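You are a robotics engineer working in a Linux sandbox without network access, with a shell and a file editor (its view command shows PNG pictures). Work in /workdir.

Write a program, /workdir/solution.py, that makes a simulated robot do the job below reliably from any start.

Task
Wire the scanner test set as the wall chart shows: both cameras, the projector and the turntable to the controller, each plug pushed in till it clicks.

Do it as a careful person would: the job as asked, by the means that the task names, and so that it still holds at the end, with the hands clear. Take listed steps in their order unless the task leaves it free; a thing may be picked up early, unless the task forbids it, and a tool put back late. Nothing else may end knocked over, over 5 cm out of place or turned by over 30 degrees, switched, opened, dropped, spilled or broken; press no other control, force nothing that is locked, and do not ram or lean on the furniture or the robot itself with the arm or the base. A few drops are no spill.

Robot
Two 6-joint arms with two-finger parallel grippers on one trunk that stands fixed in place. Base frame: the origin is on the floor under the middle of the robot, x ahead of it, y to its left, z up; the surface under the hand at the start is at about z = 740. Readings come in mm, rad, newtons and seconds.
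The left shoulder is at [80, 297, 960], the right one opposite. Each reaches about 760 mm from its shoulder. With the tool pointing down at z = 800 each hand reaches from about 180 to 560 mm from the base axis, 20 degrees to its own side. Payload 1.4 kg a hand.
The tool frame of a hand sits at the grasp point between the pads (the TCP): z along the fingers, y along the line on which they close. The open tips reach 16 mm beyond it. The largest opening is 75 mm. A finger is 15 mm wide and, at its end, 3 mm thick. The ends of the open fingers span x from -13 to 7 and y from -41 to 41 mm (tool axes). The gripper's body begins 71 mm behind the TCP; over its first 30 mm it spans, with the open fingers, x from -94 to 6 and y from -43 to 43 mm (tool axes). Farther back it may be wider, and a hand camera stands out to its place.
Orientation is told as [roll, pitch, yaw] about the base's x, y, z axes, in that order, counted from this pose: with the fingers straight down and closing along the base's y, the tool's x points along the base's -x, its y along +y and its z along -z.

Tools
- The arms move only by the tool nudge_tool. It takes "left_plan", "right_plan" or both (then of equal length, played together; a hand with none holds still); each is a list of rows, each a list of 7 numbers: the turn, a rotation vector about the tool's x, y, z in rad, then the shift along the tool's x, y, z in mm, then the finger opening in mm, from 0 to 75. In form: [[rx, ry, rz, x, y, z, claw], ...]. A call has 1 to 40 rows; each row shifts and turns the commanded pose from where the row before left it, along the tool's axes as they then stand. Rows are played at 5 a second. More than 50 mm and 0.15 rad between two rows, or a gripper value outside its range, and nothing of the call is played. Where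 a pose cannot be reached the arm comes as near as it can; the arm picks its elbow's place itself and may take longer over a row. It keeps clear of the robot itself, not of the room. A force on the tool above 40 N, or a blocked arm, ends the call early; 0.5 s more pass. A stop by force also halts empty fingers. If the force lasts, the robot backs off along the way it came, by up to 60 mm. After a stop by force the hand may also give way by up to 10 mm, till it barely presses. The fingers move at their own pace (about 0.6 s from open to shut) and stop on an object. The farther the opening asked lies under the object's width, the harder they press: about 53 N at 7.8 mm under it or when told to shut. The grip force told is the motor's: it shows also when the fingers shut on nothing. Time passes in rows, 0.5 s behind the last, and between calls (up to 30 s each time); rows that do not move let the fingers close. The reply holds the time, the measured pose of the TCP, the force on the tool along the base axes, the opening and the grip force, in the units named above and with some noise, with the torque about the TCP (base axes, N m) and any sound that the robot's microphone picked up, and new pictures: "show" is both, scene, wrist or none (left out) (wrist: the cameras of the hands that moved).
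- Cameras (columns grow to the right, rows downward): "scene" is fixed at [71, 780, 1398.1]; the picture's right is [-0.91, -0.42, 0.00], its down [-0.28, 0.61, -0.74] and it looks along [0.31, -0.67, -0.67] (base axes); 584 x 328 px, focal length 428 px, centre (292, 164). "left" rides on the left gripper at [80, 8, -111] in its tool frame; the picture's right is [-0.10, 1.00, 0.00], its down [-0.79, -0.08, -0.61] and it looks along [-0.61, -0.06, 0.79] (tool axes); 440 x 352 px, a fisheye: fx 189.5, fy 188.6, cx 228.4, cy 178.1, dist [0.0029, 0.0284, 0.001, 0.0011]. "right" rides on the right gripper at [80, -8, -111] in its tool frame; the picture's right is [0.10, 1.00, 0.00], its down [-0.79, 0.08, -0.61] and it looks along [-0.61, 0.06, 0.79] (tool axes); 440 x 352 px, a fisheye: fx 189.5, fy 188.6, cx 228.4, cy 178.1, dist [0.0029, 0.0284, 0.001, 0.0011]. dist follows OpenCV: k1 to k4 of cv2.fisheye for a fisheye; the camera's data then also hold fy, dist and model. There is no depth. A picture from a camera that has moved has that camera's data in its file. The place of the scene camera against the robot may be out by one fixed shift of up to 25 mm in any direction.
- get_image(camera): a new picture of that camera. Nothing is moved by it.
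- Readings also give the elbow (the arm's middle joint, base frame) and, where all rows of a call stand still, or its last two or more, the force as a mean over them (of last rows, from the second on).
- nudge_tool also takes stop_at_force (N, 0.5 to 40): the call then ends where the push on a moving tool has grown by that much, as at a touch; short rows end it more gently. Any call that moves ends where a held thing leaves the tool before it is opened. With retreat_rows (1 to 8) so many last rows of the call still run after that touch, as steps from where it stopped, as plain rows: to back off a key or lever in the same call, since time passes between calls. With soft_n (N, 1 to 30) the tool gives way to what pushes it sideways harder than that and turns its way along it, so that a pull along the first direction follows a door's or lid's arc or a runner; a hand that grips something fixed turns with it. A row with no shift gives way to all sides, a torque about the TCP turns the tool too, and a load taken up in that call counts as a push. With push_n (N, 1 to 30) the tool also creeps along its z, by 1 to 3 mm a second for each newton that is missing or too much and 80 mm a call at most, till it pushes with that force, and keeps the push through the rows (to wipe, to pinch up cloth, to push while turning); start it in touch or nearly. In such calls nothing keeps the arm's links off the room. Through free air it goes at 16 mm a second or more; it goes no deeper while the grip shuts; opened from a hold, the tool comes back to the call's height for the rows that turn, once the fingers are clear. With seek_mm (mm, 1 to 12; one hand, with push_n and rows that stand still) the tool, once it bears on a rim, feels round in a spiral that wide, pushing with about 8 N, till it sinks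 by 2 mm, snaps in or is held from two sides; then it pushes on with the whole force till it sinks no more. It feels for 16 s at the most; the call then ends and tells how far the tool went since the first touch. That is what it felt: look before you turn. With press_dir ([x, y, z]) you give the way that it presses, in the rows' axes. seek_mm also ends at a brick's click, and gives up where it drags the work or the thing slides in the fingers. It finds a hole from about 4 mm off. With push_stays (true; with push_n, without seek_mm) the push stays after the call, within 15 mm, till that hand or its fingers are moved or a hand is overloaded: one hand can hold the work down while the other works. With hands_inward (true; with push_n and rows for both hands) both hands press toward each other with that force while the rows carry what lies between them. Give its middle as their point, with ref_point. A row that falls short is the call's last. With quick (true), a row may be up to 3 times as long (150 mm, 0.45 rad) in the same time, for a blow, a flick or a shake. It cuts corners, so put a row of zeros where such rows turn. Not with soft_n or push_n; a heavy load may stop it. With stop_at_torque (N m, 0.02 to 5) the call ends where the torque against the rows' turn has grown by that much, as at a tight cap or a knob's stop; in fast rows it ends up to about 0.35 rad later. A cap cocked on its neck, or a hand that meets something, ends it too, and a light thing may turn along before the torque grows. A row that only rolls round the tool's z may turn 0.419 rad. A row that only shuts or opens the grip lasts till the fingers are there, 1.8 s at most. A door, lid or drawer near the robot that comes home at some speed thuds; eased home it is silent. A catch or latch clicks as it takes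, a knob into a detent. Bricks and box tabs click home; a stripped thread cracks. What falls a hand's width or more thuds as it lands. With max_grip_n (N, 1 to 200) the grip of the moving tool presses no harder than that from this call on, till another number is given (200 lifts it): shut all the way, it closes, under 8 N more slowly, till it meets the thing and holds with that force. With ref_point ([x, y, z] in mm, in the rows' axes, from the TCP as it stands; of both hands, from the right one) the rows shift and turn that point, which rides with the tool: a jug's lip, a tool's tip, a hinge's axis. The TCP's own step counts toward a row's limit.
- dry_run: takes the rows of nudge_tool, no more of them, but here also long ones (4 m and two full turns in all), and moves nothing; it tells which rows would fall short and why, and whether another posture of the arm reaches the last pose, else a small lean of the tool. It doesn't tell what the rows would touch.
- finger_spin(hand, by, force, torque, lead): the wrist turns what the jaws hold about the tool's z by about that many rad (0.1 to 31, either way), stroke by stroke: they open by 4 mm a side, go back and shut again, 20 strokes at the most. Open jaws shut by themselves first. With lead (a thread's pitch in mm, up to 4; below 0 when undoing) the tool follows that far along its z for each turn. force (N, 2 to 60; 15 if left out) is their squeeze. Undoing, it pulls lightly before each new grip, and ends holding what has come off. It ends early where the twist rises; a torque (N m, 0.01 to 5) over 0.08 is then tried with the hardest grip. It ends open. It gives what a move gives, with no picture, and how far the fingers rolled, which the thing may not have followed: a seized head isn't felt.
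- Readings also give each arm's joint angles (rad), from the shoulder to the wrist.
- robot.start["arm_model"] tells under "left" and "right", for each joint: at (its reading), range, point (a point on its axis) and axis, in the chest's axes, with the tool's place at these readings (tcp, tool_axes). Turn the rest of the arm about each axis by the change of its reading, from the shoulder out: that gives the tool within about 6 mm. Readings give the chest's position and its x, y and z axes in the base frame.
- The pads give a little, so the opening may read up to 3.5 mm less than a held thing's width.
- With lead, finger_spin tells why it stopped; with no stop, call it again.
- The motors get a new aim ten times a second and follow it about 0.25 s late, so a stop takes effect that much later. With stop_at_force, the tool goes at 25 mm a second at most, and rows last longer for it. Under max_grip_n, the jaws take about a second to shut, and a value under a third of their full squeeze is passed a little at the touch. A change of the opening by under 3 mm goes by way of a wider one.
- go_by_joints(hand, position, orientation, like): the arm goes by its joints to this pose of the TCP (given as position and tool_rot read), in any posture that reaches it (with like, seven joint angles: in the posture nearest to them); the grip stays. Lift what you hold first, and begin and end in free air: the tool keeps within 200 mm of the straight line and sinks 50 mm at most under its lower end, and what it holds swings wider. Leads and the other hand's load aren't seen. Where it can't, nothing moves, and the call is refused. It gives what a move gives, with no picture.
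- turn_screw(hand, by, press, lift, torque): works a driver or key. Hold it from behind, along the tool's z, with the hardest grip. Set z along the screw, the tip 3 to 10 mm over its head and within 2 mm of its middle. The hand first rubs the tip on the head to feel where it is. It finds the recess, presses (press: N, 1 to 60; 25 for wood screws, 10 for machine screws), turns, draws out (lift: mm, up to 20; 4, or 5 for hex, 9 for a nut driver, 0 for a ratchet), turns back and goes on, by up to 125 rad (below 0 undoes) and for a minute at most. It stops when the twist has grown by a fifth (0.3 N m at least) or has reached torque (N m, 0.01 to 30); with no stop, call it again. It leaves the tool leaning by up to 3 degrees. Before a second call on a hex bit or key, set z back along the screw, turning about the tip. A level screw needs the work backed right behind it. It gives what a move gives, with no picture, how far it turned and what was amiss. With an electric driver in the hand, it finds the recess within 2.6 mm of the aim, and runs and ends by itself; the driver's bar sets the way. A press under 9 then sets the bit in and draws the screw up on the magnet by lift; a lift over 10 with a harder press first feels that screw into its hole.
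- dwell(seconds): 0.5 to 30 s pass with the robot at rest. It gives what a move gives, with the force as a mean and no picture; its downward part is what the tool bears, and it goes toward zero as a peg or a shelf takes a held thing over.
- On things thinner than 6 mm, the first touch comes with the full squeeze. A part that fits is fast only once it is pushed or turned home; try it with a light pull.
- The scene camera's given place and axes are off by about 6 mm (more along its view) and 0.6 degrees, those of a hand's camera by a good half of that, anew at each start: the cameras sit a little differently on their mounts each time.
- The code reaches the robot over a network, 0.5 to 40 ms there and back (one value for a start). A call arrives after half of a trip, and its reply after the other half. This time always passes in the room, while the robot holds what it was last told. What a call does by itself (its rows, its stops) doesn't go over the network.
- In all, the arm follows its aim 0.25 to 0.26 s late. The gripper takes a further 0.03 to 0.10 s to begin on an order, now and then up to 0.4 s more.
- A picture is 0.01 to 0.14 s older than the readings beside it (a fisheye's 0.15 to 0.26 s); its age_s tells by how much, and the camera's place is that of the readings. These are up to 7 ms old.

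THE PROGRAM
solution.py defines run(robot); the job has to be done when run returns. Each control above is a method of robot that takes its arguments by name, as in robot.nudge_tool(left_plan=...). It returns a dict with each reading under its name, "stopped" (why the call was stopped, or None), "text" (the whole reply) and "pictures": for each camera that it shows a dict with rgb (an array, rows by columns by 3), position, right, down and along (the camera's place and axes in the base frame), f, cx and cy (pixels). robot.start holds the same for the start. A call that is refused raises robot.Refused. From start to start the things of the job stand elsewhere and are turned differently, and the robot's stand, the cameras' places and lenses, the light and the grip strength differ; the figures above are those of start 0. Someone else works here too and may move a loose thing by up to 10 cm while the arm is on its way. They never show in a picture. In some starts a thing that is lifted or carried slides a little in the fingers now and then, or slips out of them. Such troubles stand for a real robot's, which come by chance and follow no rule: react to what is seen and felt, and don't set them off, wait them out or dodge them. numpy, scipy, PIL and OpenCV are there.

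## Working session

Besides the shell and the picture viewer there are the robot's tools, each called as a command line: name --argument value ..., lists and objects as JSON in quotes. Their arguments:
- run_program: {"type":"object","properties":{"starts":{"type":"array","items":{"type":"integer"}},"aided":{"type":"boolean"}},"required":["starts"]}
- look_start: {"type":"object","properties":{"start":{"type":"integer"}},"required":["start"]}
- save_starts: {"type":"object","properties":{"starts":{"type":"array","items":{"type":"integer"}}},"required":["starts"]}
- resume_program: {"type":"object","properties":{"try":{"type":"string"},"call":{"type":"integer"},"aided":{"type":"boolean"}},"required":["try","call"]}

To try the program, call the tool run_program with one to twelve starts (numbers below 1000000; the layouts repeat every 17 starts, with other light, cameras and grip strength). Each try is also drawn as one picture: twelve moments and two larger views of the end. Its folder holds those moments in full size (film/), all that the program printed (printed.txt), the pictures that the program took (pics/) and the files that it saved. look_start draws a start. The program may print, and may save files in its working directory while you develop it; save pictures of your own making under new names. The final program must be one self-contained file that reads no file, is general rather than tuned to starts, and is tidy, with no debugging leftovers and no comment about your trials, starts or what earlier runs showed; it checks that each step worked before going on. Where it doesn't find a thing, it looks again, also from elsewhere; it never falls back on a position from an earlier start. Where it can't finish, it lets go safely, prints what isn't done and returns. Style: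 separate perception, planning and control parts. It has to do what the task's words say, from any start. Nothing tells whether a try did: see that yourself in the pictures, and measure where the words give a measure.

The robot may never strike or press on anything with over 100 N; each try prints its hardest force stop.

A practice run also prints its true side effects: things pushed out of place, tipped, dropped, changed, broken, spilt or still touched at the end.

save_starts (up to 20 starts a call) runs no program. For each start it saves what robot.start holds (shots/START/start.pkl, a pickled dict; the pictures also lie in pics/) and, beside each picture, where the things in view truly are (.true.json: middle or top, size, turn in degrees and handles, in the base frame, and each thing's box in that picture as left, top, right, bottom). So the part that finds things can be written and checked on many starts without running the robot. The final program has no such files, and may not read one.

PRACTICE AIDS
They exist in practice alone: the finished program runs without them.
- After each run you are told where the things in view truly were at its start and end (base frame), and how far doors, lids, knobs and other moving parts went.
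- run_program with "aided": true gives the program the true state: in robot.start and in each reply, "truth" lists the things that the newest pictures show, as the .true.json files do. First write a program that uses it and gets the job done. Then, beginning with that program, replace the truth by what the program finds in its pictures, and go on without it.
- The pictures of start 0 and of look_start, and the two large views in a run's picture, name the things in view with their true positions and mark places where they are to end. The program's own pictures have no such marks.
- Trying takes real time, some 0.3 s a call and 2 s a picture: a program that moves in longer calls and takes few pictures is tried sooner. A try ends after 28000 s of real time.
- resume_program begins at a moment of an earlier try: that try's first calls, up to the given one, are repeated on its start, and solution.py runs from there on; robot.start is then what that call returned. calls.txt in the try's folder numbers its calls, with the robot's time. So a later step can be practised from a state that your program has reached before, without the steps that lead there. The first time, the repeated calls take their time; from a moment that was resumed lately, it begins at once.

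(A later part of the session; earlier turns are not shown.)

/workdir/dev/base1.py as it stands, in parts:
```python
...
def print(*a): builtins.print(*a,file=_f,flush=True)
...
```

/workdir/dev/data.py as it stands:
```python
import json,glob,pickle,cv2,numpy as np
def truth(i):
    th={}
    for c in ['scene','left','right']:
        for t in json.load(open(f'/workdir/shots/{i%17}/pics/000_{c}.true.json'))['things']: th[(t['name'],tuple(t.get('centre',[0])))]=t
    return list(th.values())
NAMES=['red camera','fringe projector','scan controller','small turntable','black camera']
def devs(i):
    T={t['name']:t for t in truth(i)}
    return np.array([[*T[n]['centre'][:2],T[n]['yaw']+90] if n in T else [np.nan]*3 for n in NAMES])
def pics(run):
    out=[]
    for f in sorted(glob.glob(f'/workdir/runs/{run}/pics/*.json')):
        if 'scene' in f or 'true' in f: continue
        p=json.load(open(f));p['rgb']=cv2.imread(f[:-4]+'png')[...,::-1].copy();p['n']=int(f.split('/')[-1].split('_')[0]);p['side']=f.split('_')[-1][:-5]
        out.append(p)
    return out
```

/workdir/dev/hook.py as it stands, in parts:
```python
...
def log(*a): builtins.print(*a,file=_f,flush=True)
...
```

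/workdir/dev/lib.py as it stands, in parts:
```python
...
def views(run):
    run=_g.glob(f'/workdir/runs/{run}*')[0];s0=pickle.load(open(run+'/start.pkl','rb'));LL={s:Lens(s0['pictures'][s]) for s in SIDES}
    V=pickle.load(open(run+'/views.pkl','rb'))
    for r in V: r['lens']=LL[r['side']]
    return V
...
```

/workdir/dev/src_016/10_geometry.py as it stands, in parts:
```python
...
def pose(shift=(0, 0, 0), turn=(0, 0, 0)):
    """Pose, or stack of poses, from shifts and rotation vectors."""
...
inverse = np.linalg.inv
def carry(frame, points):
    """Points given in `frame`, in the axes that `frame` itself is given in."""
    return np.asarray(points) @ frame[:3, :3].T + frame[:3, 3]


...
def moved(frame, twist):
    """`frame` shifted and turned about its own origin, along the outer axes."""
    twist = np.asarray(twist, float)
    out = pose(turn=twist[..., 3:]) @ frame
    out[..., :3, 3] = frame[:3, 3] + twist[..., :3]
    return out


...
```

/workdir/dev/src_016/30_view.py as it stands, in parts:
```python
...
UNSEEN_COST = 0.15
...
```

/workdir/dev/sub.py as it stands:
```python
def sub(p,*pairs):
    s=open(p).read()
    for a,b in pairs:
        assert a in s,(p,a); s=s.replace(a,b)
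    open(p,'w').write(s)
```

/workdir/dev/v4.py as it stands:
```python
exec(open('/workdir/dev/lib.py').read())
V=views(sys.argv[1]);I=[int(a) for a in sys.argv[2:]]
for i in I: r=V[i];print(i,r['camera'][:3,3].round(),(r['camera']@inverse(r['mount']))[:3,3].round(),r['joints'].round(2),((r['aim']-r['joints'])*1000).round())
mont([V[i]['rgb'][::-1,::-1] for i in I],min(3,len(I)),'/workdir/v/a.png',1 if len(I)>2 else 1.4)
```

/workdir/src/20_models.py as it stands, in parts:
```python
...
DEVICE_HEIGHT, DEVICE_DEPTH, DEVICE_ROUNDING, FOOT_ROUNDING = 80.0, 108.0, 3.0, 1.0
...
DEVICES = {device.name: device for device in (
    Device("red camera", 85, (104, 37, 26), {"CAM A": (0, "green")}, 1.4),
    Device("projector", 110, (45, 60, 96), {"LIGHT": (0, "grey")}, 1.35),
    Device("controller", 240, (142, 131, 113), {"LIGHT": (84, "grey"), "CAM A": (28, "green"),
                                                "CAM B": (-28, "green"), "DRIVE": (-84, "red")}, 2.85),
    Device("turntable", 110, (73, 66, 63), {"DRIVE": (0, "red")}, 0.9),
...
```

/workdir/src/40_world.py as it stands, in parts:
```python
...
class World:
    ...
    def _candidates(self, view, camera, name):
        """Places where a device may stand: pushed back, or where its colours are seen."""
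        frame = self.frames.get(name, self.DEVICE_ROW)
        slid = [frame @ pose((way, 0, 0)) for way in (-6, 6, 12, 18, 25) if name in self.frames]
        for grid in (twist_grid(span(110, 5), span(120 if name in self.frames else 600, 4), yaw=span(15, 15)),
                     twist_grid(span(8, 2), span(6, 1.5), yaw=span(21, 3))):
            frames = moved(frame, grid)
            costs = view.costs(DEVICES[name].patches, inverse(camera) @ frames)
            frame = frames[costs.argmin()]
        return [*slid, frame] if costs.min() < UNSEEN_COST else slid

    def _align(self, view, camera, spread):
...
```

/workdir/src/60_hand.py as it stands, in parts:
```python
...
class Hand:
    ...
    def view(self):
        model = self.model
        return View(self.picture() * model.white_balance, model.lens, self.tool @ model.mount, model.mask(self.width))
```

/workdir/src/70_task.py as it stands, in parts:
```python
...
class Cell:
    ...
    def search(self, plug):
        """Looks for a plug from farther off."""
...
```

View /workdir/v/a.png

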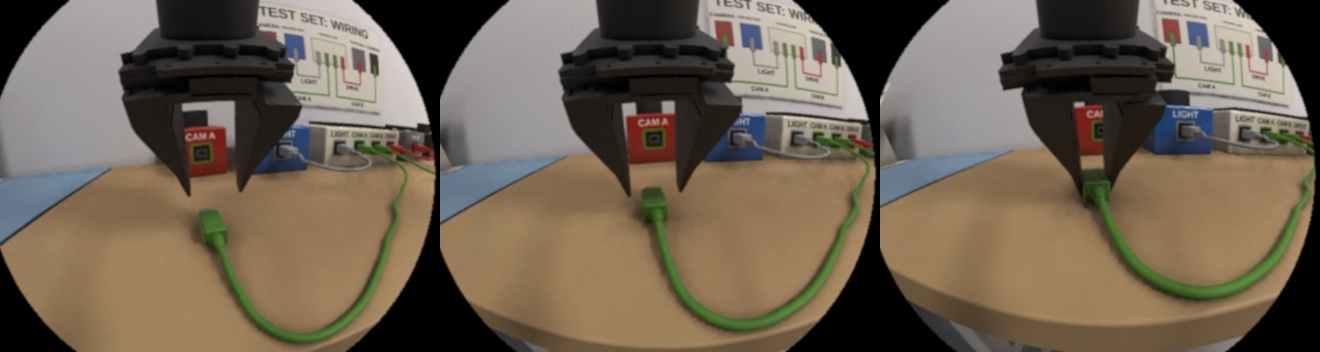

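```bash
cd /workdir && cp solution.py dev/sol_019.py && python - <<'P'
import pickle,numpy as np
np.set_printoptions(suppress=True,linewidth=200)
M=pickle.load(open('runs/019_start50/moves.pkl','rb'))
for m in M:
    if 256<=m['call']<=272: print(m['call'],m['q0'].round(3),m['path'][-1].round(3),m['q'].round(3),((m['aim']-m['q'])*1000).round())
s=pickle.load(open('runs/019_start50/start.pkl','rb'))
print(s['arm_model']['left'])
import glob
# how folded did elbows get in other runs
R=[]
for f in sorted(glob.glob('runs/01[4-9]_*/moves.pkl')):
    try: M=pickle.load(open(f,'rb'))
    except Exception: continue
    q=np.array([m['q'] for m in M]);k=q[:,2].argmax();R.append((q[k,2].round(2),f[5:17],M[k]['side'][0],q[k].round(2).tolist()))
for r in sorted(R)[::-1][:16]: print(r)
P
cat > solution.py <<'P'
import numpy as np
def run(robot):
    def show(r): print(r['left_position'],r['left_contact_force'],r['left_torque'],r['left_joint angles'],r['left_elbow'],r.get('stopped'))
    show(robot.start)
    for k in range(12):
        r=robot.nudge_tool(left_plan=[[0,0,0,2*0.574,0,2*0.819,36],[0,0,0,0,0,0,36]],**({'show':'both'} if k in(8,) else {}));show(r)
        if r['stopped']: break
    robot.get_image(camera='scene');robot.get_image(camera='left');robot.get_image(camera='right')
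P
```

```text
256 [0.563 0.697 1.569 0.366 1.867 0.529] [-0.34  -0.166  2.15   0.75   1.411 -0.264] [-0.36  -0.167  2.168  0.737  1.41  -0.277] [  9. -14. -37.  30. -15.  -3.]
259 [-0.331 -0.193  2.19   0.701  1.424 -0.31 ] [ 0.184  0.098  2.694 -0.28   1.684  0.168] [ 0.201  0.101  2.685 -0.273  1.687  0.176] [ -7.  12.  21. -28.  16.   8.]
263 [ 0.198  0.103  2.69  -0.282  1.687  0.174] [ 0.22   0.197  2.699 -0.358  1.765  0.287] [ 0.224  0.2    2.697 -0.36   1.77   0.295] [  6.  12.  14. -18.  14.   9.]
265 [ 0.224  0.2    2.697 -0.36   1.77   0.295] [ 0.195  0.301  2.731 -0.528  1.73   0.296] [ 0.201  0.281  2.725 -0.483  1.742  0.297] [0. 0. 0. 0. 0. 0.]
266 [ 0.201  0.281  2.725 -0.483  1.742  0.297] [ 0.195  0.301  2.731 -0.528  1.73   0.296] [ 0.202  0.286  2.739 -0.514  1.739  0.296] [-17.  44.   9. -35. -35.   0.]
267 [ 0.202  0.286  2.739 -0.514  1.739  0.296] [ 0.195  0.301  2.731 -0.528  1.73   0.296] [ 0.198  0.288  2.738 -0.516  1.735  0.294] [-19.  43. -27. -44. -36.   2.]
268 [ 0.198  0.288  2.738 -0.516  1.735  0.294] [ 0.195  0.301  2.731 -0.528  1.73   0.296] [ 0.198  0.288  2.738 -0.516  1.736  0.294] [-21.  43. -33. -47. -37.   4.]
271 [ 0.187  0.284  2.738 -0.506  1.759  0.287] [ 0.157  0.435  2.207 -0.113  1.743  0.259] [ 0.156  0.438  2.206 -0.114  1.737  0.255] [ -9.  17. -19.  17. -10. -12.]
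{'at': [0.77144, 0.29025, 0.0, 1.44827, 1.39469, 1.58319, 0.75922], 'range': [[-2.58309, 3.01942], [-1.53589, 2.05949], [0.0, 0.0], [0.03491, 3.05433], [-1.53589, 1.53589], [0.03491, 3.10669], [-2.05949, 2.05949]], 'point': [[60.0, 300.0, -40.9], [74.3, 286.0, 0.0], [74.3, 286.0, 0.0], [128.5, 233.4, 253.0], [308.9, 58.0, 271.2], [337.6, 30.0, 197.5], [309.8, 57.7, 161.9]], 'axis': [[0.0, 0.0, -1.0], [0.6972, 0.7169, 0.0], [0.0, 0.0, 0.0], [0.6972, 0.7169, 0.0], [0.6972, 0.7169, 0.0], [0.7169, -0.6971, 0.0083], [-0.0147, -0.0031, 0.9999]], 'slides': [False, False, False, False, False, False, False], 'tcp': [267.8, 58.6, 30.3], 'tool_axes': [[-0.9998, 0.0122, -0.0146], [0.0121, 0.9999, 0.0033], [0.0147, 0.0031, -0.9999]]}
(np.float64(2.79), '017_start47/', 'r', [-0.03, 0.23, 2.79, -0.58, 1.61, 0.1])
(np.float64(2.78), '016_start20/', 'l', [0.12, 0.24, 2.78, -0.51, 1.76, 0.29])
(np.float64(2.77), '019_start54/', 'l', [0.13, 0.24, 2.77, -0.5, 1.79, 0.31])
(np.float64(2.74), '019_start50/', 'l', [0.2, 0.29, 2.74, -0.51, 1.74, 0.3])
(np.float64(2.71), '017_start33/', 'l', [0.18, 0.28, 2.71, -0.46, 1.71, 0.27])
(np.float64(2.71), '014_start29/', 'r', [-0.15, 0.29, 2.71, -0.48, 1.45, -0.12])
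(np.float64(2.7), '019_start49/', 'r', [-0.18, 0.31, 2.7, -0.47, 1.46, 0.01])
(np.float64(2.7), '018_start38/', 'r', [0.13, 0.09, 2.7, -0.26, 1.53, 0.01])
(np.float64(2.69), '017_start32/', 'r', [-0.15, 0.32, 2.69, -0.46, 1.52, 0.03])
(np.float64(2.68), '018_start27/', 'l', [-0.42, 0.08, 2.68, -0.22, 1.35, -0.38])
(np.float64(2.68), '017_start26/', 'r', [-0.08, 0.33, 2.68, -0.45, 1.57, 0.01])
(np.float64(2.67), '016_start21/', 'r', [0.12, 0.12, 2.67, -0.27, 1.52, 0.0])
(np.float64(2.66), '019_start60/', 'r', [-0.08, 0.32, 2.66, -0.42, 1.56, -0.03])
(np.float64(2.66), '019_start57/', 'l', [-0.16, 0.32, 2.66, -0.48, 1.54, 0.16])
(np.float64(2.66), '017_start34/', 'r', [0.33, 0.32, 2.66, -0.44, 1.75, 0.28])
(np.float64(2.66), '017_start23/', 'l', [-0.15, 0.32, 2.66, -0.49, 1.59, 0.19])
```

resume_program --try "019_start50" --call 264

```text
start 50: the program ran to its end; ended at 295 s after 15 calls; force stops 0; side effects: none; picture: runs/020_start50/film.png
truly, at the start (base frame, mm): green data lead middle [269.0, 87.0, 743.0]; green data plug middle [378.0, -73.0, 748.0], turned -86.0 degrees; green data plug middle [356.0, 259.0, 748.0], turned -86.0 degrees; grey trigger lead middle [394.0, 127.0, 744.0]; grey trigger plug middle [464.0, 66.0, 748.0], turned -84.0 degrees; grey trigger plug middle [450.0, 202.0, 748.0], turned -84.0 degrees; red drive lead middle [340.0, -239.0, 744.0]; red drive plug middle [413.0, -182.0, 748.0], turned -99.0 degrees; red drive plug middle [392.0, -316.0, 748.0], turned -99.0 degrees; green data lead middle [322.0, -289.0, 743.0]; green data plug middle [424.0, -125.0, 748.0], turned -91.0 degrees; green data plug middle [417.0, -457.0, 748.0], turned -91.0 degrees; small turntable middle [578.0, -302.0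, 787.0], turned -90.0 degrees; fringe projector middle [566.0, 133.0, 795.0], turned -87.0 degrees; scan controller middle [572.0, -84.0, 784.0], turned -90.0 degrees; black camera middle [572.0, -442.0, 795.0], turned -90.0 degrees
truly, at the end (base frame, mm): green data lead middle [336.0, 88.0, 751.0]; green data plug middle [503.0, -55.0, 780.0], turned -90.0 degrees; green data plug middle [356.0, 258.0, 748.0], turned -81.0 degrees; grey trigger lead middle [432.0, 62.0, 774.0]; grey trigger plug middle [502.0, 0.0, 780.0], turned -90.0 degrees; grey trigger plug middle [494.0, 128.0, 780.0], turned -87.0 degrees; red drive lead middle [439.0, -235.0, 776.0]; red drive plug middle [500.0, -167.0, 780.0], turned -91.0 degrees; red drive plug middle [505.0, -303.0, 780.0], turned -90.0 degrees; green data lead middle [407.0, -277.0, 758.0]; green data plug middle [502.0, -111.0, 780.0], turned -91.0 degrees; green data plug middle [502.0, -443.0, 780.0], turned -90.0 degrees; red camera middle [573.0, 273.0, 795.0], turned -80.0 degrees; fringe projector middle [566.0, 133.0, 795.0], turned -87.0 degrees; black camera middle [573.0, -442.0, 795.0], turned -90.0 degrees; small turntable middle [578.0, -302.0, 787.0], turned -89.0 degrees
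[349.0, 254.5, 774.7] [1.0, 1.5, 3.6] [0.0, 0.1, -0.08] [0.227, 0.201, 0.0, 2.697, -0.361, 1.772, 0.297] [130.9, 284.1, 1219.1] None
[348.3, 254.0, 771.6] [0.0, 1.0, 3.1] [-0.07, 0.11, -0.09] [0.23, 0.216, 0.0, 2.698, -0.377, 1.775, 0.3] [135.0, 282.1, 1218.0] None
[348.9, 253.8, 771.0] [1.4, 1.0, 4.9] [-0.01, 0.14, -0.09] [0.23, 0.22, 0.0, 2.7, -0.384, 1.775, 0.3] [135.9, 282.0, 1218.1] None
[349.1, 253.6, 768.2] [0.9, 1.5, 3.4] [-0.02, 0.15, -0.06] [0.23, 0.236, 0.0, 2.7, -0.4, 1.775, 0.3] [139.1, 281.1, 1216.9] None
[348.6, 254.0, 765.9] [0.4, 0.6, 3.8] [0.0, 0.14, -0.09] [0.23, 0.246, 0.0, 2.704, -0.414, 1.775, 0.3] [141.9, 281.1, 1216.0] None
[348.3, 253.8, 764.4] [0.5, 1.2, 3.6] [-0.06, 0.1, -0.05] [0.23, 0.255, 0.0, 2.705, -0.426, 1.775, 0.3] [143.8, 279.9, 1215.0] None
[348.3, 253.9, 762.2] [-0.3, 0.5, 3.7] [-0.02, 0.11, -0.06] [0.23, 0.265, 0.0, 2.707, -0.435, 1.775, 0.3] [147.1, 279.8, 1214.9] None
[348.6, 253.6, 760.1] [0.3, 1.1, 5.1] [0.0, 0.15, -0.12] [0.23, 0.278, 0.0, 2.707, -0.447, 1.775, 0.3] [150.0, 279.0, 1214.1] None
[349.0, 253.8, 759.2] [1.3, -0.3, 4.4] [-0.02, 0.13, -0.08] [0.23, 0.284, 0.0, 2.707, -0.456, 1.775, 0.3] [152.0, 278.0, 1213.0] None
[348.9, 253.7, 758.1] [0.1, 1.4, 7.8] [0.05, 0.1, -0.04] [0.23, 0.291, 0.0, 2.709, -0.466, 1.775, 0.3] [153.0, 278.1, 1212.9] None
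[348.9, 253.8, 757.8] [-4.1, 1.0, 11.5] [0.13, 0.2, -0.01] [0.232, 0.293, 0.0, 2.709, -0.468, 1.778, 0.3] [153.9, 278.2, 1212.9] None
[348.9, 253.8, 757.5] [-4.6, 0.5, 17.9] [0.02, 0.22, -0.04] [0.234, 0.295, 0.0, 2.709, -0.469, 1.78, 0.3] [153.9, 278.2, 1212.9] None
[348.9, 254.0, 757.2] [-9.0, 1.6, 22.5] [-0.06, 0.21, -0.03] [0.234, 0.297, 0.0, 2.712, -0.478, 1.782, 0.3] [155.0, 276.9, 1212.1] None
```

```bash
cd /workdir && ls runs/020_start50/pics; python - <<'P'
import cv2,glob,numpy as np
f=sorted(glob.glob('runs/020_start50/pics/*.png'))[-3:]
im=[cv2.imread(x) for x in f];print(f)
out=[]
for x,n in zip(im,f):
    if 'scene' in n: x=cv2.resize(x,None,fx=1.6,fy=1.6)
    elif 'right' in n: x=cv2.resize(x[::-1,::-1],None,fx=1.49,fy=1.49)
    else: continue
    out.append(x[:524])
cv2.imwrite('v/a.png',np.hstack(out))
P
```

```text
298_left.json
298_left.png
307_left.json
307_left.png
307_scene.json
307_scene.png
311_scene.json
311_scene.png
312_left.json
312_left.png
313_right.json
313_right.png
['runs/020_start50/pics/311_scene.png', 'runs/020_start50/pics/312_left.png', 'runs/020_start50/pics/313_right.png']
```

View /workdir/v/a.png

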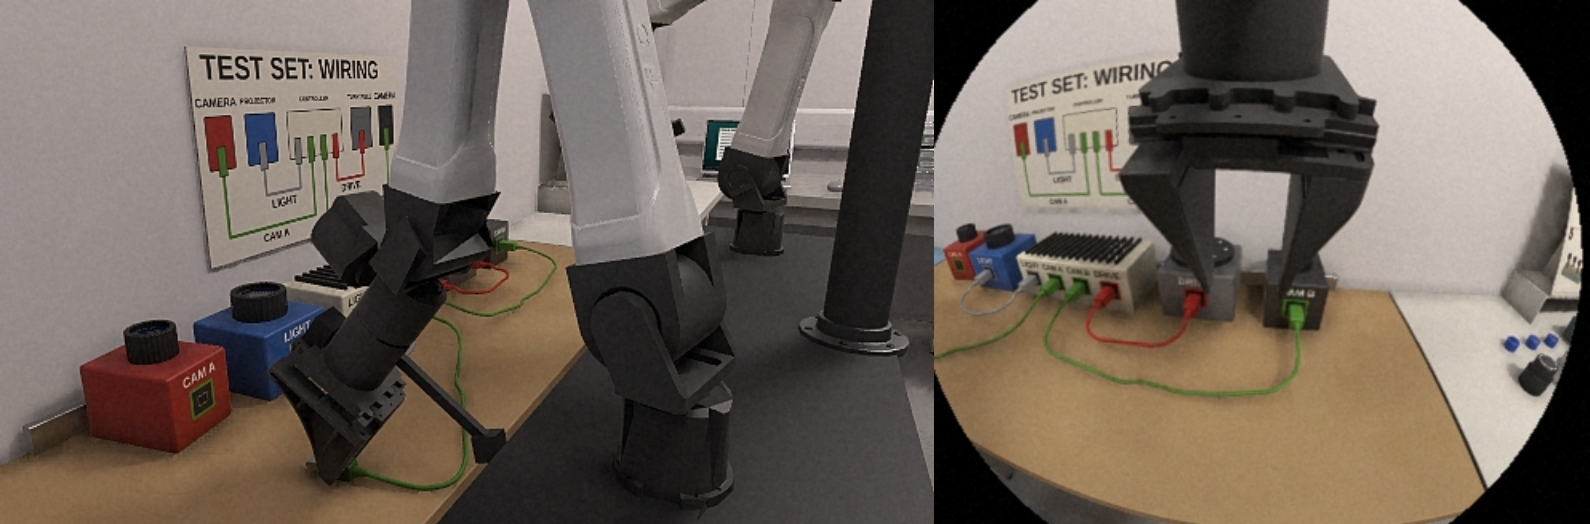

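```bash
cd /workdir && python - <<'P'
import re,glob,numpy as np
np.set_printoptions(suppress=True,linewidth=200)
R=[]
for f in sorted(glob.glob('runs/01[6-9]_*/log.txt')):
    T=open(f).read()
    for m in re.finditer(r'   follow (\S+) \[(.*?)\]\n(?:   !!.*\n)*   down \[(.*?)\] \[(.*?)\]\n(?:.*\n){0,3}?   gripped (\S+) \[(.*?)\] est \[(.*?)\] true (.*)',T):
        g=lambda k:[float(x) for x in re.split('[, ]+',m.group(k).strip().strip('[]'))]
        try: tr=g(8)[2]
        except Exception: tr=np.nan
        R.append([g(2)[2],g(2)[3],g(3)[2],g(4)[2],g(6)[2],g(7)[2],tr])
R=np.array(R);print(len(R));print('follow z, roll, down z, Fz, hold z, est z,true z');print(np.nanmean(R,0).round(2),np.nanstd(R,0).round(2))
print(np.histogram(R[:,3],[-20,-5,0,3,6,9,12,16,20,30,50]))
z=R[:,0]+R[:,2]
for lo in np.arange(-2,3,0.5):
    s=(z>=lo)&(z<lo+0.5)
    if s.any(): print(lo,s.sum(),(R[s,3]>8).mean().round(2),R[s,3].max())
P
```

```text
231
follow z, roll, down z, Fz, hold z, est z,true z
[ -0.52  -0.23   0.64   4.05  -0.44 -32.39 -31.72] [0.29 1.6  0.87 1.69 0.72 2.19 2.12]
(array([  0,   0,  57, 140,  30,   4,   0,   0,   0,   0]), array([-20,  -5,   0,   3,   6,   9,  12,  16,  20,  30,  50]))
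-2.0 2 0.0 6.6
-1.5 13 0.08 8.9
-1.0 40 0.02 9.4
-0.5 51 0.06 10.0
0.0 53 0.04 9.3
0.5 40 0.08 9.2
1.0 22 0.0 6.9
1.5 6 0.0 4.6
2.5 1 0.0 2.8
```

```bash
cd /workdir && grep -E '^==|follow|down|gripped' runs/019_start50/log.txt | sed 's/, /,/g' | cut -c1-150; python - <<'P'
exec(open('/workdir/dev/lib.py').read())
import glob
for r in sorted(glob.glob('runs/019_*')):
    V=views(r[5:]);print(r,[ [v for v in V if v['side']==s][0]['mount'][:3,3].round(1).tolist() for s in('left','right')])
V=views('019_start50')
for i in(52,53,54):
    t=V[i]['camera']@inverse(V[i]['mount']);print(i,t[:3,3].round(1),carry(t,[(7,-21,16),(7,21,16),(7,-11,16),(7,11,16)])[:,2].round(1))
P
```

```text
== grey plug for LIGHT on the controller 464,65,8 call 44
   follow 0.91 [2.5,0.3,-1.0,-0.4,1.4,0.6]
   down [-0.1,-0.2,0.8] [-6.9  3.9  4.3]
   gripped 17.0 [-0.5,0.0,-0.6,0.0,0.4,0.0] est [-24.6,70.4,-33.5,-0.7,1.3,7.3] true [-26.7,68.9,-32.0,0.0,0.0,6.0]
== grey plug for LIGHT on the projector 450,204,5 call 77
   follow 0.9 [1.6,0.3,-0.3,-1.4,0.0,-0.5]
   down [0.6,-1.0,1.0] [-0.7 -2.1  2.8]
   gripped 17.0 [-1.6,0.0,-1.1,0.0,0.4,0.0] est [-41.1,44.2,-32.3,-1.4,-0.3,24.9] true [-39.7,41.9,-31.0,0.0,0.0,25.0]
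== red plug for DRIVE on the controller 414,-182,-11 call 108
   follow 0.94 [1.0,0.2,-0.7,0.9,-0.1,-0.3]
   down [-1.0,-0.6,0.5] [-0.3  0.4  5.3]
   gripped 17.0 [0.0,0.0,-0.4,0.0,-0.0,0.0] est [-76.7,-22.7,-32.7,0.5,-0.1,-9.2] true [-75.5,-22.7,-32.0,0.0,0.0,-8.0]
== red plug for DRIVE on the turntable 394,-317,-5 call 139
   follow 0.9 [1.0,0.4,-0.6,1.8,0.5,0.2]
   down [-0.8,-0.6,0.4] [-0.4  2.3  5.5]
   gripped 17.3 [0.5,0.0,-0.3,0.0,0.1,0.0] est [-101.9,-36.5,-32.9,0.8,0.3,-41.6] true [-102.2,-38.7,-32.0,0.7,1.9,-42.0]
== green plug for CAM B on the controller 423,-125,-1 call 172
   follow 0.88 [2.3,0.1,-0.6,0.3,-0.2,-0.7]
   down [-0.9,-1.1,-0.3] [-0.8  0.5  3.1]
   gripped 17.0 [-0.5,0.0,-0.2,0.0,0.0,0.0] est [-65.9,-15.9,-32.5,0.2,-0.2,-1.5] true [-64.8,-17.6,-32.0,0.0,0.0,-2.0]
== green plug for CAM B on the black camera 416,-459,1 call 199
   follow 0.83 [2.5,0.0,-0.5,0.0,-0.6,-0.5]
   down [-1.3,0.1,-0.3] [-0.1  0.6  4.4]
   gripped 17.0 [-0.5,0.0,-0.1,0.0,-0.1,0.0] est [-72.7,-16.5,-32.1,-0.1,-0.7,-11.6] true [-71.0,-18.6,-32.0,0.0,0.0,-11.0]
== green plug for CAM A on the controller 376,-71,4 call 227
   follow 0.84 [2.5,-0.0,-0.7,0.5,0.1,0.3]
   down [0.4,1.0,1.0] [-2.   1.1  2.5]
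   gripped 17.3 [-1.1,0.0,-1.1,0.0,0.1,0.0] est [-111.5,-15.0,-32.8,0.7,0.1,4.5] true [-111.9,-15.3,-32.0,0.0,0.0,6.0]
== green plug for CAM A on the red camera 355,261,2 call 255
   follow 0.85 [1.8,0.1,-0.2,-2.5,-1.0,0.4]
   down [-2.9,1.3,2.0] [-1.5 -0.3  4.6]
   gripped 17.3 [1.7,0.0,-1.8,0.0,-0.1,0.0] est [-131.4,30.5,-31.8,-0.5,-0.9,0.1] true [-132.4,32.0,-32.0,0.0,0.0,2.0]
runs/019_start39 [[77.2, 6.1, -109.3], [79.3, -5.9, -108.8]]
runs/019_start48 [[75.3, 5.8, -104.8], [79.6, -5.5, -109.0]]
runs/019_start49 [[80.0, 9.8, -113.4], [83.0, -10.2, -110.0]]
runs/019_start50 [[78.9, 10.5, -106.8], [78.9, -9.7, -114.3]]
runs/019_start52 [[77.9, 7.1, -108.6], [82.4, -5.9, -112.8]]
runs/019_start54 [[82.7, 6.3, -112.1], [72.5, -6.9, -103.6]]
runs/019_start57 [[77.7, 10.8, -115.3], [83.4, -11.4, -114.6]]
runs/019_start60 [[77.0, 6.5, -116.2], [83.0, -4.3, -111.1]]
52 [347.4 255.7 794.6] [777.6 777.5 777.6 777.5]
53 [344.6 257.2 775.2] [758.  758.1 758.  758. ]
54 [343.4 267.  759.3] [742.4 742.1 742.4 742.2]
```

```bash
cd /workdir && grep -n -A48 'CAM B on the black' runs/019_start54/log.txt | sed 's/, /,/g' | cut -c1-140
```

```text
203:== green plug for CAM B on the black camera 391,-455,11 call 279
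204-  look 56 r True [1.5,0.3,-0.1,0.2,-0.4,-0.2] 294 0.88 ['projector'] 0.4s call 283
205-   locate 391,-455,11 [(0.86,'390,-450,-1'),(0.52,'301,-287,67'),(0.51,'276,-394,85')]
206-  look 57 r True [-0.3,-0.1,-0.3,0.1,0.1,0.0] 210 0.93 [] 0.1s call 286
207-   follow 0.8 [2.0,-0.0,-0.6,2.1,-0.2,0.2]
208-   down [1.9,-0.1,1.4] [-2.6  3.1  3. ]
209-  look 58 r True [-0.1,-0.4,-0.4,-0.1,0.1,-0.2] 178 0.86 [] 0.1s call 289
210-   gripped 17.3 [-2.8,0.0,-1.3,0.0,0.1,0.0] est [-27.6,-20.9,-32.5,2.0,-0.1,5.4] true [-27.4,-22.1,-32.0,0.0,0.0,5.0]
211-  look 59 r True [-0.9,0.5,0.2,0.1,0.1,-0.1] 189 0.99 [] 0.1s call 291
212-   tip [-22.1,-1.3,-0.4,-0.4,0.4,-0.4] true [-21.1,-2.3,0.0,0.0,0.0,-1.0] 
213-   near [-6.1 -0.7 -0.8]
214-  look 60 r True [-0.1,-0.0,0.6,-0.0,-0.1,0.1] 181 0.99 [] 0.1s call 293
215-   tip [-6.4,-0.4,0.1,0.0,0.6,-0.2] true [-5.1,-1.3,1.0,0.0,0.0,-1.0] 
216-   touch [-1.7 -1.2 -0.9]
217-   push 1 [-1.1,-0.6,0.3,0.0,0.1,-0.2] [-5.1 -0.5 -1. ] 17.3
218-   push 2 [-1.1,-0.6,-0.1,0.0,0.1,-0.2] [-9.4 -0.1  1.5] 17.3
219-   push 3 [-0.8,-0.5,0.0,0.0,0.1,-0.2] [-6.5  0.7  2.5] 17.3
220-   push 4.5 [-0.4,-0.0,0.4,-0.0,0.0,-0.1] [-10.7   1.1   1.6] 17.3
221-   push 7 [0.6,-0.1,1.4,0.0,-0.2,-0.1] [-11.2   2.1  -0.6] 17.3
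222-   push 9 [1.2,0.8,1.2,0.1,-0.3,-0.0] [-15.8   1.1   1.9] 17.3
223-   push 11 [2.0,0.4,1.6,0.1,-0.3,-0.1] [-19.9   5.2   3. ] 17.3
224-   push 12.5 [2.5,1.2,1.6,0.1,-0.3,-0.0] [-23.2   4.7   3.8] 17.3
225-   push 14 [3.5,0.8,1.5,0.1,-0.3,-0.0] [-24.3   6.    4.5] 17.3
226-   !! 304 stopped in row 1 (right hand): the arm was blocked; the commanded pose is now the measured one None
227-   push 15.5 [14.7,-6.1,3.6,-1.5,-1.5,0.1] [ 0.  -0.4  1.2] 17.3
228-  look 61 r True [-0.6,-1.6,-0.3,-0.2,0.2,-0.3] 133 0.76 ['black camera'] 0.5s call 306
229-   tip [15.5,-2.7,2.9,-1.3,-1.7,-0.3] true [-2.8,3.4,3.0,-0.1,-2.0,-6.0] 
230-   touch [15.5  0.   0. ]
231-   push 1 [17.9,-3.0,4.7,0.6,0.3,-0.1] [-6.9  3.6  1.7] 17.3
232-   push 2 [17.9,-1.3,4.3,0.9,0.6,0.1] [-4.7 -0.9  3.9] 17.3
233-   push 3 [18.3,-1.4,4.1,0.7,0.5,0.1] [-5.  -1.1  5.9] 17.3
234-   push 4.5 [18.9,-1.0,4.2,0.6,0.3,0.1] [-6.4 -1.3  6.3] 17.3
235-   push 7 [19.9,-1.1,4.6,0.4,0.1,0.1] [-9.1  0.2  5.6] 17.3
236-   push 9 [20.9,-1.7,4.9,0.3,-0.1,-0.1] [-16.4   3.    5.7] 17.3
237-   push 11 [23.9,-2.4,4.5,0.1,-0.7,-0.1] [-17.6   4.2   6.8] 17.0
238-   push 12.5 [24.2,-1.9,3.7,0.1,-0.6,-0.0] [-26.5   4.6   7.2] 17.0
239-   push 14 [24.7,-1.9,3.4,0.1,-0.4,-0.1] [-27.8   5.5   8.2] 17.0
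240-   push 15.5 [25.2,-1.7,3.1,0.2,-0.3,-0.0] [-29.4   5.8   6.5] 17.0
241-   push 17 [25.8,-2.4,2.9,0.1,-0.2,-0.1] [-31.7   7.3   7.6] 17.0
242-  look 62 r True [0.1,0.3,0.4,0.0,-0.0,0.2] 148 0.99 [] 0.5s call 319
243-   tip [-2.3,4.7,0.8,0.1,0.5,-5.8] true [-0.8,4.4,0.5,0.1,1.0,-6.0] 
244-   near [-5.9 -2.4 -0.3]
245-  look 63 r True [0.2,0.8,-0.3,0.0,-0.0,0.1] 176 0.98 [] 0.1s call 324
246-   tip [-5.3,0.5,0.4,0.1,0.6,-0.2] true [-3.5,0.5,0.5,-0.0,1.0,0.0] 
247-   touch [-1.5  0.4 -0.7]
248-   push 1 [-0.2,0.7,-0.5,0.1,0.0,0.2] [-6.8  1.9  1.8] 17.0
249-   push 2 [0.3,1.0,-0.4,0.1,0.0,0.1] [-7.9  2.2  0.9] 17.0
250-   push 3 [1.1,0.7,-0.1,0.3,0.1,-0.3] [-8.8  4.4  1.1] 17.0
251-   push 4.5 [2.2,0.6,0.3,0.0,-0.0,0.1] [-8.7  3.6  1.1] 17.0
```

```bash
cd /workdir && cp dev/sol_019.py solution.py; cat dev/lib.py; cat dev/r1.py; ls dev; python dev/v4.py 019_start54 60 61 62
```

```text
import glob as _g
for _f in sorted(_g.glob('/workdir/src/*.py')): exec(compile(open(_f).read(),_f,'exec'))
import sys; sys.path[:0]=['/workdir','/workdir/dev']
from data import *; from mont import mont
np.set_printoptions(suppress=True,linewidth=200)
def readcam(p): return pose_from_axes(p['position'],[p['right'],p['down'],p['along']])
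def devpose(d): return pose((d[0],d[1],740),(0,0,np.radians(d[2])))@pose((-54,0,0))
def tw(t): return (np.asarray(t)*[1,1,1,57.3,57.3,57.3]).round(1)
def rel(a,b): return tw(twist_between(np.eye(4),inverse(a)@b))
def pl(f): return '%.0f,%.0f,%.0f'%(f[0,3],f[1,3],57.3*yaw_of(f))
def log(*a): pass
TN=dict(zip(DEVICES,NAMES))
def views(run):
    run=_g.glob(f'/workdir/runs/{run}*')[0];s0=pickle.load(open(run+'/start.pkl','rb'));LL={s:Lens(s0['pictures'][s]) for s in SIDES}
    V=pickle.load(open(run+'/views.pkl','rb'))
    for r in V: r['lens']=LL[r['side']]
    return V
def mkview(r):
    v=View(r['rgb'],r['lens'],r['camera'],np.unpackbits(r['mask']).reshape(352,440));v.rec={};v.placed=r['placed'];return v
def mkworld(r):
    W=World({'left':0,'right':0});W.frames=r['frames'];return W
def trueplugs(r):
    """true plugs in the filter's gauge"""
    T={t['name']:t for t in r['truth']};a=[];b=[];w=[]
    for n,f in r['frames'].items():
        if TN[n] in T:
            d=T[TN[n]];a.append(devpose([*d['centre'][:2],d['yaw']+90])[:2,3]);b.append(f[:2,3]);w.append(1/np.linalg.norm(f[:3,3]-r['camera'][:3,3])**3)
    if not a: return []
    a=np.array(a)@[1,1j];b=np.array(b)@[1,1j];w=np.array(w)/sum(w);am=w@a;bm=w@b;th=np.angle(((b-bm)*np.conj(a-am)).sum()+1)
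    G=pose((bm.real,bm.imag,0),(0,0,th))@pose((-am.real,-am.imag,0));out=[]
    for t in r['truth']:
        if 'plug' in t['name']:
            k=PLUG_TYPES[t['name'].split()[0]]
            out.append((k,G@pose(t['centre'],(0,0,np.radians(t['yaw']+90)))@pose(turn=(0,np.radians(90-t['tilt']),0))@pose(((15-k.nose)/2,0,0))))
    return out
def crop(r,v,p,h=45,gain=1.3,frames=(),kind=None,z=4):
    c=v.pixels(p).round().astype(int).clip(0,[439,351]);im=np.pad(r['rgb'],((h,h),(h,h),(0,0)))[c[1]:c[1]+2*h,c[0]:c[0]+2*h]
    im=cv2.resize((im*gain).clip(0,255).astype(np.uint8),None,fx=z,fy=z,interpolation=cv2.INTER_CUBIC)
    for f,col in zip(frames,((255,255,0),(0,255,255),(255,0,255))):
        l,o,vis=(kind or PLUG_TYPES['grey']).edges.seen_from(carry(inverse(f),v.camera[:3,3]))
        for q in (v.pixels(carry(f,l[vis]))-c+h+.5)*z: cv2.circle(im,tuple(q.astype(int).tolist()),0,col,-1)
    return im[::-1,::-1]
exec(open('/workdir/dev/lib.py').read())
import gzip
run,call=sys.argv[1],int(sys.argv[2]);S=pickle.load(gzip.open(f'/workdir/runs/{run}/state{call}.gz'));s0=pickle.load(open(f'/workdir/runs/{run}/start.pkl','rb'))
A={s:ArmModel(s0,s) for s in SIDES};W=World(A);W.__dict__.update(S['world'])
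for s in SIDES: A[s].__dict__.update(S['arms'][s])
name=sys.argv[3];push=[int(a) for a in sys.argv[5:]]
for i,r in enumerate(views(run)):
    if r['call']<=call or i>int(sys.argv[4]): continue
    a=A[r['side']];v=mkview(r);v.camera=a.tool(r['joints'])@a.mount
    if i in push: W.pushed(name,0)
    ok=W.observe(v,r['side'],r['joints'],[(r['prior'],PLUG_TYPES[r['kind']].box)] if 'prior' in r else [])
    T={t['name']:t for t in r['truth']}.get(TN[name]);print(i,ok,v.fit.support[name],pl(W.frames[name]),'was',pl(r['frames'][name]),'true',T and pl(devpose([*T['centre'][:2],T['yaw']+90])))
base0.py
base1.py
c1.py
data.py
e1.py
e2.py
e3.py
e4.py
e5.py
e6.py
exp1.py
g1.pkl
g1.py
g2.pkl
g2.py
g3.pkl
g3.py
g4.py
g5.py
geo.py
h1.py
h2.py
h3.py
h4.py
h5.py
held.pkl
hook.py
k1.py
kin.py
lib.py
m1.py
m2.py
m3.py
m4.py
m5.py
o1.py
p1.py
plot.py
q1.py
r1.py
sol_013.py
sol_016.py
sol_019.py
src_016
sub.py
t1.py
v1.py
v2.py
v3.py
v4.py
v5.py
w1.py
60 [ 290. -421.  835.] [ 409. -428.  791.] [-0.41  0.36  2.31 -0.15  1.38 -0.16] [ 11.  19. -22.  17. -19.  13.]
61 [ 307. -428.  832.] [ 427. -437.  793.] [-0.4   0.4   2.26 -0.18  1.39 -0.16] [-1. -1. -6. -4.  8. -2.]
62 [ 315. -431.  837.] [ 433. -437.  792.] [-0.4   0.44  2.18 -0.08  1.38 -0.16] [  3.  -4.  -6. -19.  -6.   1.]
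```

View /workdir/v/a.png

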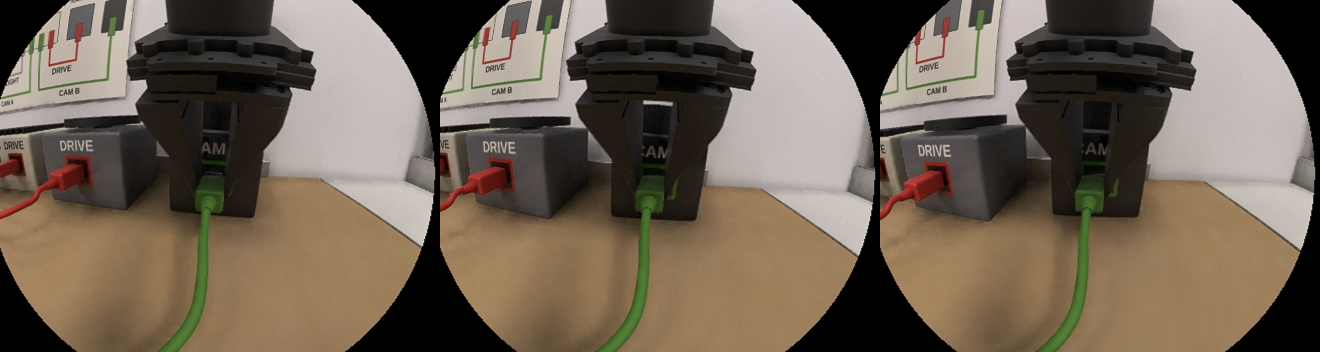

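```bash
cd /workdir && cp -r src dev/src_019 && cat dev/sub.py && python dev/r1.py 019_start54 279 'black camera' 63 61 62; python - <<'P'
exec(open('dev/sub.py').read())
sub('src/40_world.py',('''        """Places where a device may stand: pushed back, or where its colours are seen."""
        frame = self.frames.get(name, self.DEVICE_ROW)
        slid = [frame @ pose((way, 0, 0)) for way in (-6, 6, 12, 18, 25) if name in self.frames]
        for grid in (twist_grid(span(110, 5), span(120 if name in self.frames else 600, 4), yaw=span(15, 15)),
                     twist_grid(span(8, 2), span(6, 1.5), yaw=span(21, 3))):
            frames = moved(frame, grid)
            costs = view.costs(DEVICES[name].patches, inverse(camera) @ frames)
            frame = frames[costs.argmin()]
        return [*slid, frame] if costs.min() < UNSEEN_COST else slid
''','''        """Places where a device may stand: pushed back, or where its colours are seen, near by or farther off."""
        def by_colour(frame, coarse):
            for grid in (coarse, twist_grid(span(8, 2), span(6, 1.5), yaw=span(21, 3))):
                frames = moved(frame, grid)
                costs = view.costs(DEVICES[name].patches, inverse(camera) @ frames)
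                frame = frames[costs.argmin()]
            return [frame] if costs.min() < UNSEEN_COST else []

        if name not in self.frames:
            return by_colour(self.DEVICE_ROW, twist_grid(span(110, 5), span(600, 4), yaw=span(15, 15)))
        last = self.frames[name]
        slides = twist_grid((-6, 6, 12, 18, 25), span(5, 5))
        return [*(last @ pose(slides[:, :3], slides[:, 1:2] * (0, 0, -2 / DEVICE_DEPTH))),
                *by_colour(last, twist_grid(range(-6, 30, 3), span(9, 1.5), yaw=span(9, 3))),
                *by_colour(last, twist_grid(span(110, 5), span(120, 4), yaw=span(15, 15)))]
'''))
P
time python dev/r1.py 019_start54 279 'black camera' 63 61 62; ls runs/018_start39/state*; grep -n -E '^==|lost|\[.[a-z ]+.\]' runs/018_start39/log.txt | cut -c1-140 | head -30
```

```text
def sub(p,*pairs):
    s=open(p).read()
    for a,b in pairs:
        assert a in s,(p,a); s=s.replace(a,b)
    open(p,'w').write(s)
56 True (55, 59) 449,-432,-7 was 449,-432,-7 true 456,-429,-7
57 True (44, 49) 449,-432,-7 was 449,-432,-7 true 456,-429,-7
58 True (26, 34) 449,-432,-7 was 449,-432,-7 true 456,-429,-7
59 True (46, 47) 450,-433,-7 was 450,-433,-7 true 456,-429,-7
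60 True (53, 54) 450,-433,-7 was 450,-433,-7 true 456,-429,-7
61 True (37, 76) 447,-436,-7 was 447,-436,-6 true 473,-442,-1
62 True (23, 79) 446,-436,-6 was 470,-446,-1 true 476,-443,-1
63 True (51, 55) 469,-446,-2 was 470,-446,-1 true 476,-443,-1
56 True (55, 59) 449,-432,-7 was 449,-432,-7 true 456,-429,-7
57 True (44, 49) 449,-432,-7 was 449,-432,-7 true 456,-429,-7
58 True (26, 34) 449,-432,-7 was 449,-432,-7 true 456,-429,-7
59 True (46, 47) 450,-433,-7 was 450,-433,-7 true 456,-429,-7
60 True (53, 54) 450,-433,-7 was 450,-433,-7 true 456,-429,-7
61 True (59, 59) 467,-445,-1 was 447,-436,-6 true 473,-442,-1
62 True (56, 56) 470,-446,-1 was 470,-446,-1 true 476,-443,-1
63 True (52, 55) 470,-446,-1 was 470,-446,-1 true 476,-443,-1
runs/018_start39/state105.gz
runs/018_start39/state134.gz
runs/018_start39/state161.gz
runs/018_start39/state189.gz
runs/018_start39/state218.gz
runs/018_start39/state249.gz
runs/018_start39/state285.gz
runs/018_start39/state305.gz
runs/018_start39/state44.gz
runs/018_start39/state72.gz
15:== grey plug for LIGHT on the controller 466,36,27 call 44
40:== grey plug for LIGHT on the projector 404,160,26 call 72
67:== red plug for DRIVE on the controller 445,-116,7 call 105
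91:== red plug for DRIVE on the turntable 462,-251,8 call 134
115:== green plug for CAM A on the controller 478,-21,5 call 161
138:  look 38 r True [-0.8, -0.9, -1.6, -0.2, 0.4, -0.0] 325 0.89 ['turntable'] 0.2s call 189
140:== green plug for CAM A on the red camera 448,313,5 call 189
164:== green plug for CAM B on the controller 395,-22,-2 call 218
191:== green plug for CAM B on the black camera 386,-356,-3 call 249
216:  look 56 r True [0.2, -0.7, 0.3, -0.0, -0.1, -0.1] 186 0.81 ['black camera'] 0.3s call 278
224:== green plug for CAM B on the black camera 510,-375,1 call 285
239:== green plug for CAM B on the black camera 498,-374,1 call 305
real	0m2.711s
user	0m2.803s
sys	0m0.120s
```

```bash
cd /workdir && for v in a b; do cp src/40_world.py /tmp/w.py; python - $v <<'P'
import sys
exec(open('dev/sub.py').read())
if sys.argv[1]=='a': sub('src/40_world.py',("                *by_colour(last, twist_grid(range(-6, 30, 3), span(9, 1.5), yaw=span(9, 3))),\n",""))
else: sub('src/40_world.py',("twist_grid((-6, 6, 12, 18, 25), span(5, 5))","twist_grid((-6,))"))
P
echo $v; python dev/r1.py 019_start54 279 'black camera' 62 61 62 | tail -2;python dev/r1.py 018_start39 249 'black camera' 57 56 | tail -2; cp /tmp/w.py src/40_world.py; done
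```

```text
a
61 True (59, 59) 467,-445,-1 was 447,-436,-6 true 473,-442,-1
62 True (56, 56) 470,-446,-1 was 470,-446,-1 true 476,-443,-1
56 True (56, 60) 528,-376,-1 was 515,-374,3 true 525,-378,0
57 True (95, 112) 521,-374,-1 was 517,-374,4 true 517,-376,-1
b
61 True (57, 57) 467,-445,-1 was 447,-436,-6 true 473,-442,-1
62 True (56, 56) 470,-446,-1 was 470,-446,-1 true 476,-443,-1
56 True (50, 60) 528,-376,-1 was 515,-374,3 true 525,-378,0
57 True (95, 112) 521,-374,-1 was 517,-374,4 true 517,-376,-1
```

```bash
cd /workdir && cat > dev/s1.py <<'P'
import re,glob,sys,numpy as np
np.set_printoptions(suppress=True,linewidth=200)
R=[];K=[]
for f in sorted(glob.glob(f'runs/{sys.argv[1]}_*/log.txt')):
    for blk in open(f).read().split('== ')[1:]:
        m=re.search(r'   tip \[(.*?)\] true \[(.*?)\].*\n   touch \[(.*?)\]\n   push 1 \[(.*?)\].*\n   push 2 \[(.*?)\]',blk)
        if not m: continue
        g=lambda k:np.array([float(x) for x in re.split('[, ]+',m.group(k).strip())])[:3]
        e=g(2)-g(1);ok=blk.count('   push 1 ')==1
        R.append([*e,*g(4),*(g(4)+e),ok]);K.append(blk.split()[0]+' '+re.search(r'look \d+ (.)',blk).group(1))
        if not ok: print(f,K[-1],np.round(R[-1],1))
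R=np.array(R);K=np.array(K)
print('true-est, push1 est, push1 true')
for k in ['']+sorted(set(K)):
    s=np.char.startswith(K,k);print(k,s.sum(),R[s].mean(0).round(2),R[s].std(0).round(2))
print(np.sort(abs(R[R[:,-1]>0,7]))[-12:].round(1),np.sort(R[R[:,-1]>0,8])[-12:].round(1),np.sort(R[R[:,-1]>0,8])[:12].round(1))
P
python dev/s1.py '01[6-8]'; python dev/s1.py 019
```

```text
runs/017_start33/log.txt grey l [ 2.1 -0.3 -2.3 -1.3  0.2 -0.4  0.8 -0.1 -2.7  0. ]
true-est, push1 est, push1 true
 140 [ 0.23 -0.16  0.27  0.76  0.02  0.41  0.99 -0.14  0.68  0.99] [1.18 0.84 0.72 1.08 0.98 1.07 0.92 1.05 1.31 0.08]
green l 40 [ 0.46  0.23  0.28  0.88 -0.26  0.46  1.34 -0.03  0.75  1.  ] [0.96 0.79 0.7  1.05 1.05 1.14 0.79 0.99 1.36 0.  ]
green r 28 [ 0.75 -0.45  0.31  0.75  0.24  0.23  1.5  -0.21  0.54  1.  ] [1.26 0.62 0.82 1.28 0.9  0.98 0.97 1.17 1.24 0.  ]
grey l 36 [ 0.01 -0.05  0.03  0.48 -0.22  0.31  0.49 -0.28  0.34  0.97] [1.3  0.73 0.78 0.91 0.89 0.99 0.73 0.9  1.2  0.16]
red l 3 [-0.97  0.43  0.63  1.53  0.    0.6   0.57  0.43  1.23  1.  ] [0.77 0.83 0.26 1.39 0.78 1.79 0.73 1.6  2.05 0.  ]
red r 33 [-0.15 -0.57  0.44  0.88  0.45  0.58  0.74 -0.12  1.02  1.  ] [0.97 0.88 0.52 0.98 0.84 1.01 0.85 1.05 1.21 0.  ]
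[1.8 1.9 1.9 1.9 2.  2.1 2.2 2.6 2.7 2.8 2.9 3.5] [2.9 2.9 3.1 3.2 3.2 3.4 3.4 3.5 3.6 3.9 4.1 4.6] [-2.8 -1.4 -1.3 -1.3 -1.3 -0.8 -0.8 -0.8 -0.7 -0.7 -0.6 -0.6]
runs/019_start54/log.txt green r [ 1.3 -0.9  0.9 -1.1 -0.6  0.3  0.2 -1.5  1.2  0. ]
true-est, push1 est, push1 true
 64 [ 0.14 -0.29  0.41  0.6   0.25  0.73  0.73 -0.05  1.14  0.98] [1.06 0.76 0.65 0.98 0.94 0.97 0.98 1.15 1.13 0.12]
green l 14 [ 0.49  0.26  0.34  0.79 -0.2   0.45  1.29  0.06  0.79  1.  ] [1.21 0.42 0.58 0.69 0.6  1.09 1.07 0.61 1.28 0.  ]
green r 18 [ 0.38 -0.56  0.28  0.7   0.19  0.86  1.08 -0.37  1.14  0.94] [0.83 0.65 0.43 1.12 1.   0.76 1.06 1.43 0.85 0.23]
grey l 16 [-0.38 -0.14  0.61  0.31  0.38  0.58 -0.07  0.23  1.19  1.  ] [1.1  0.7  0.88 0.95 1.19 0.98 0.56 1.27 1.21 0.  ]
red r 16 [ 0.08 -0.62  0.42  0.59  0.57  0.98  0.68 -0.04  1.4   1.  ] [0.9  0.84 0.6  1.   0.6  0.97 0.46 0.92 1.11 0.  ]
[1.4 1.4 1.5 1.6 1.7 1.8 1.9 1.9 2.5 2.9 3.  3.6] [2.2 2.3 2.4 2.4 2.7 2.7 2.7 2.8 2.9 3.2 3.4 3.6] [-1.7 -0.9 -0.4 -0.3 -0.3 -0.3 -0.3 -0.2 -0.1 -0.1 -0.1  0. ]
```

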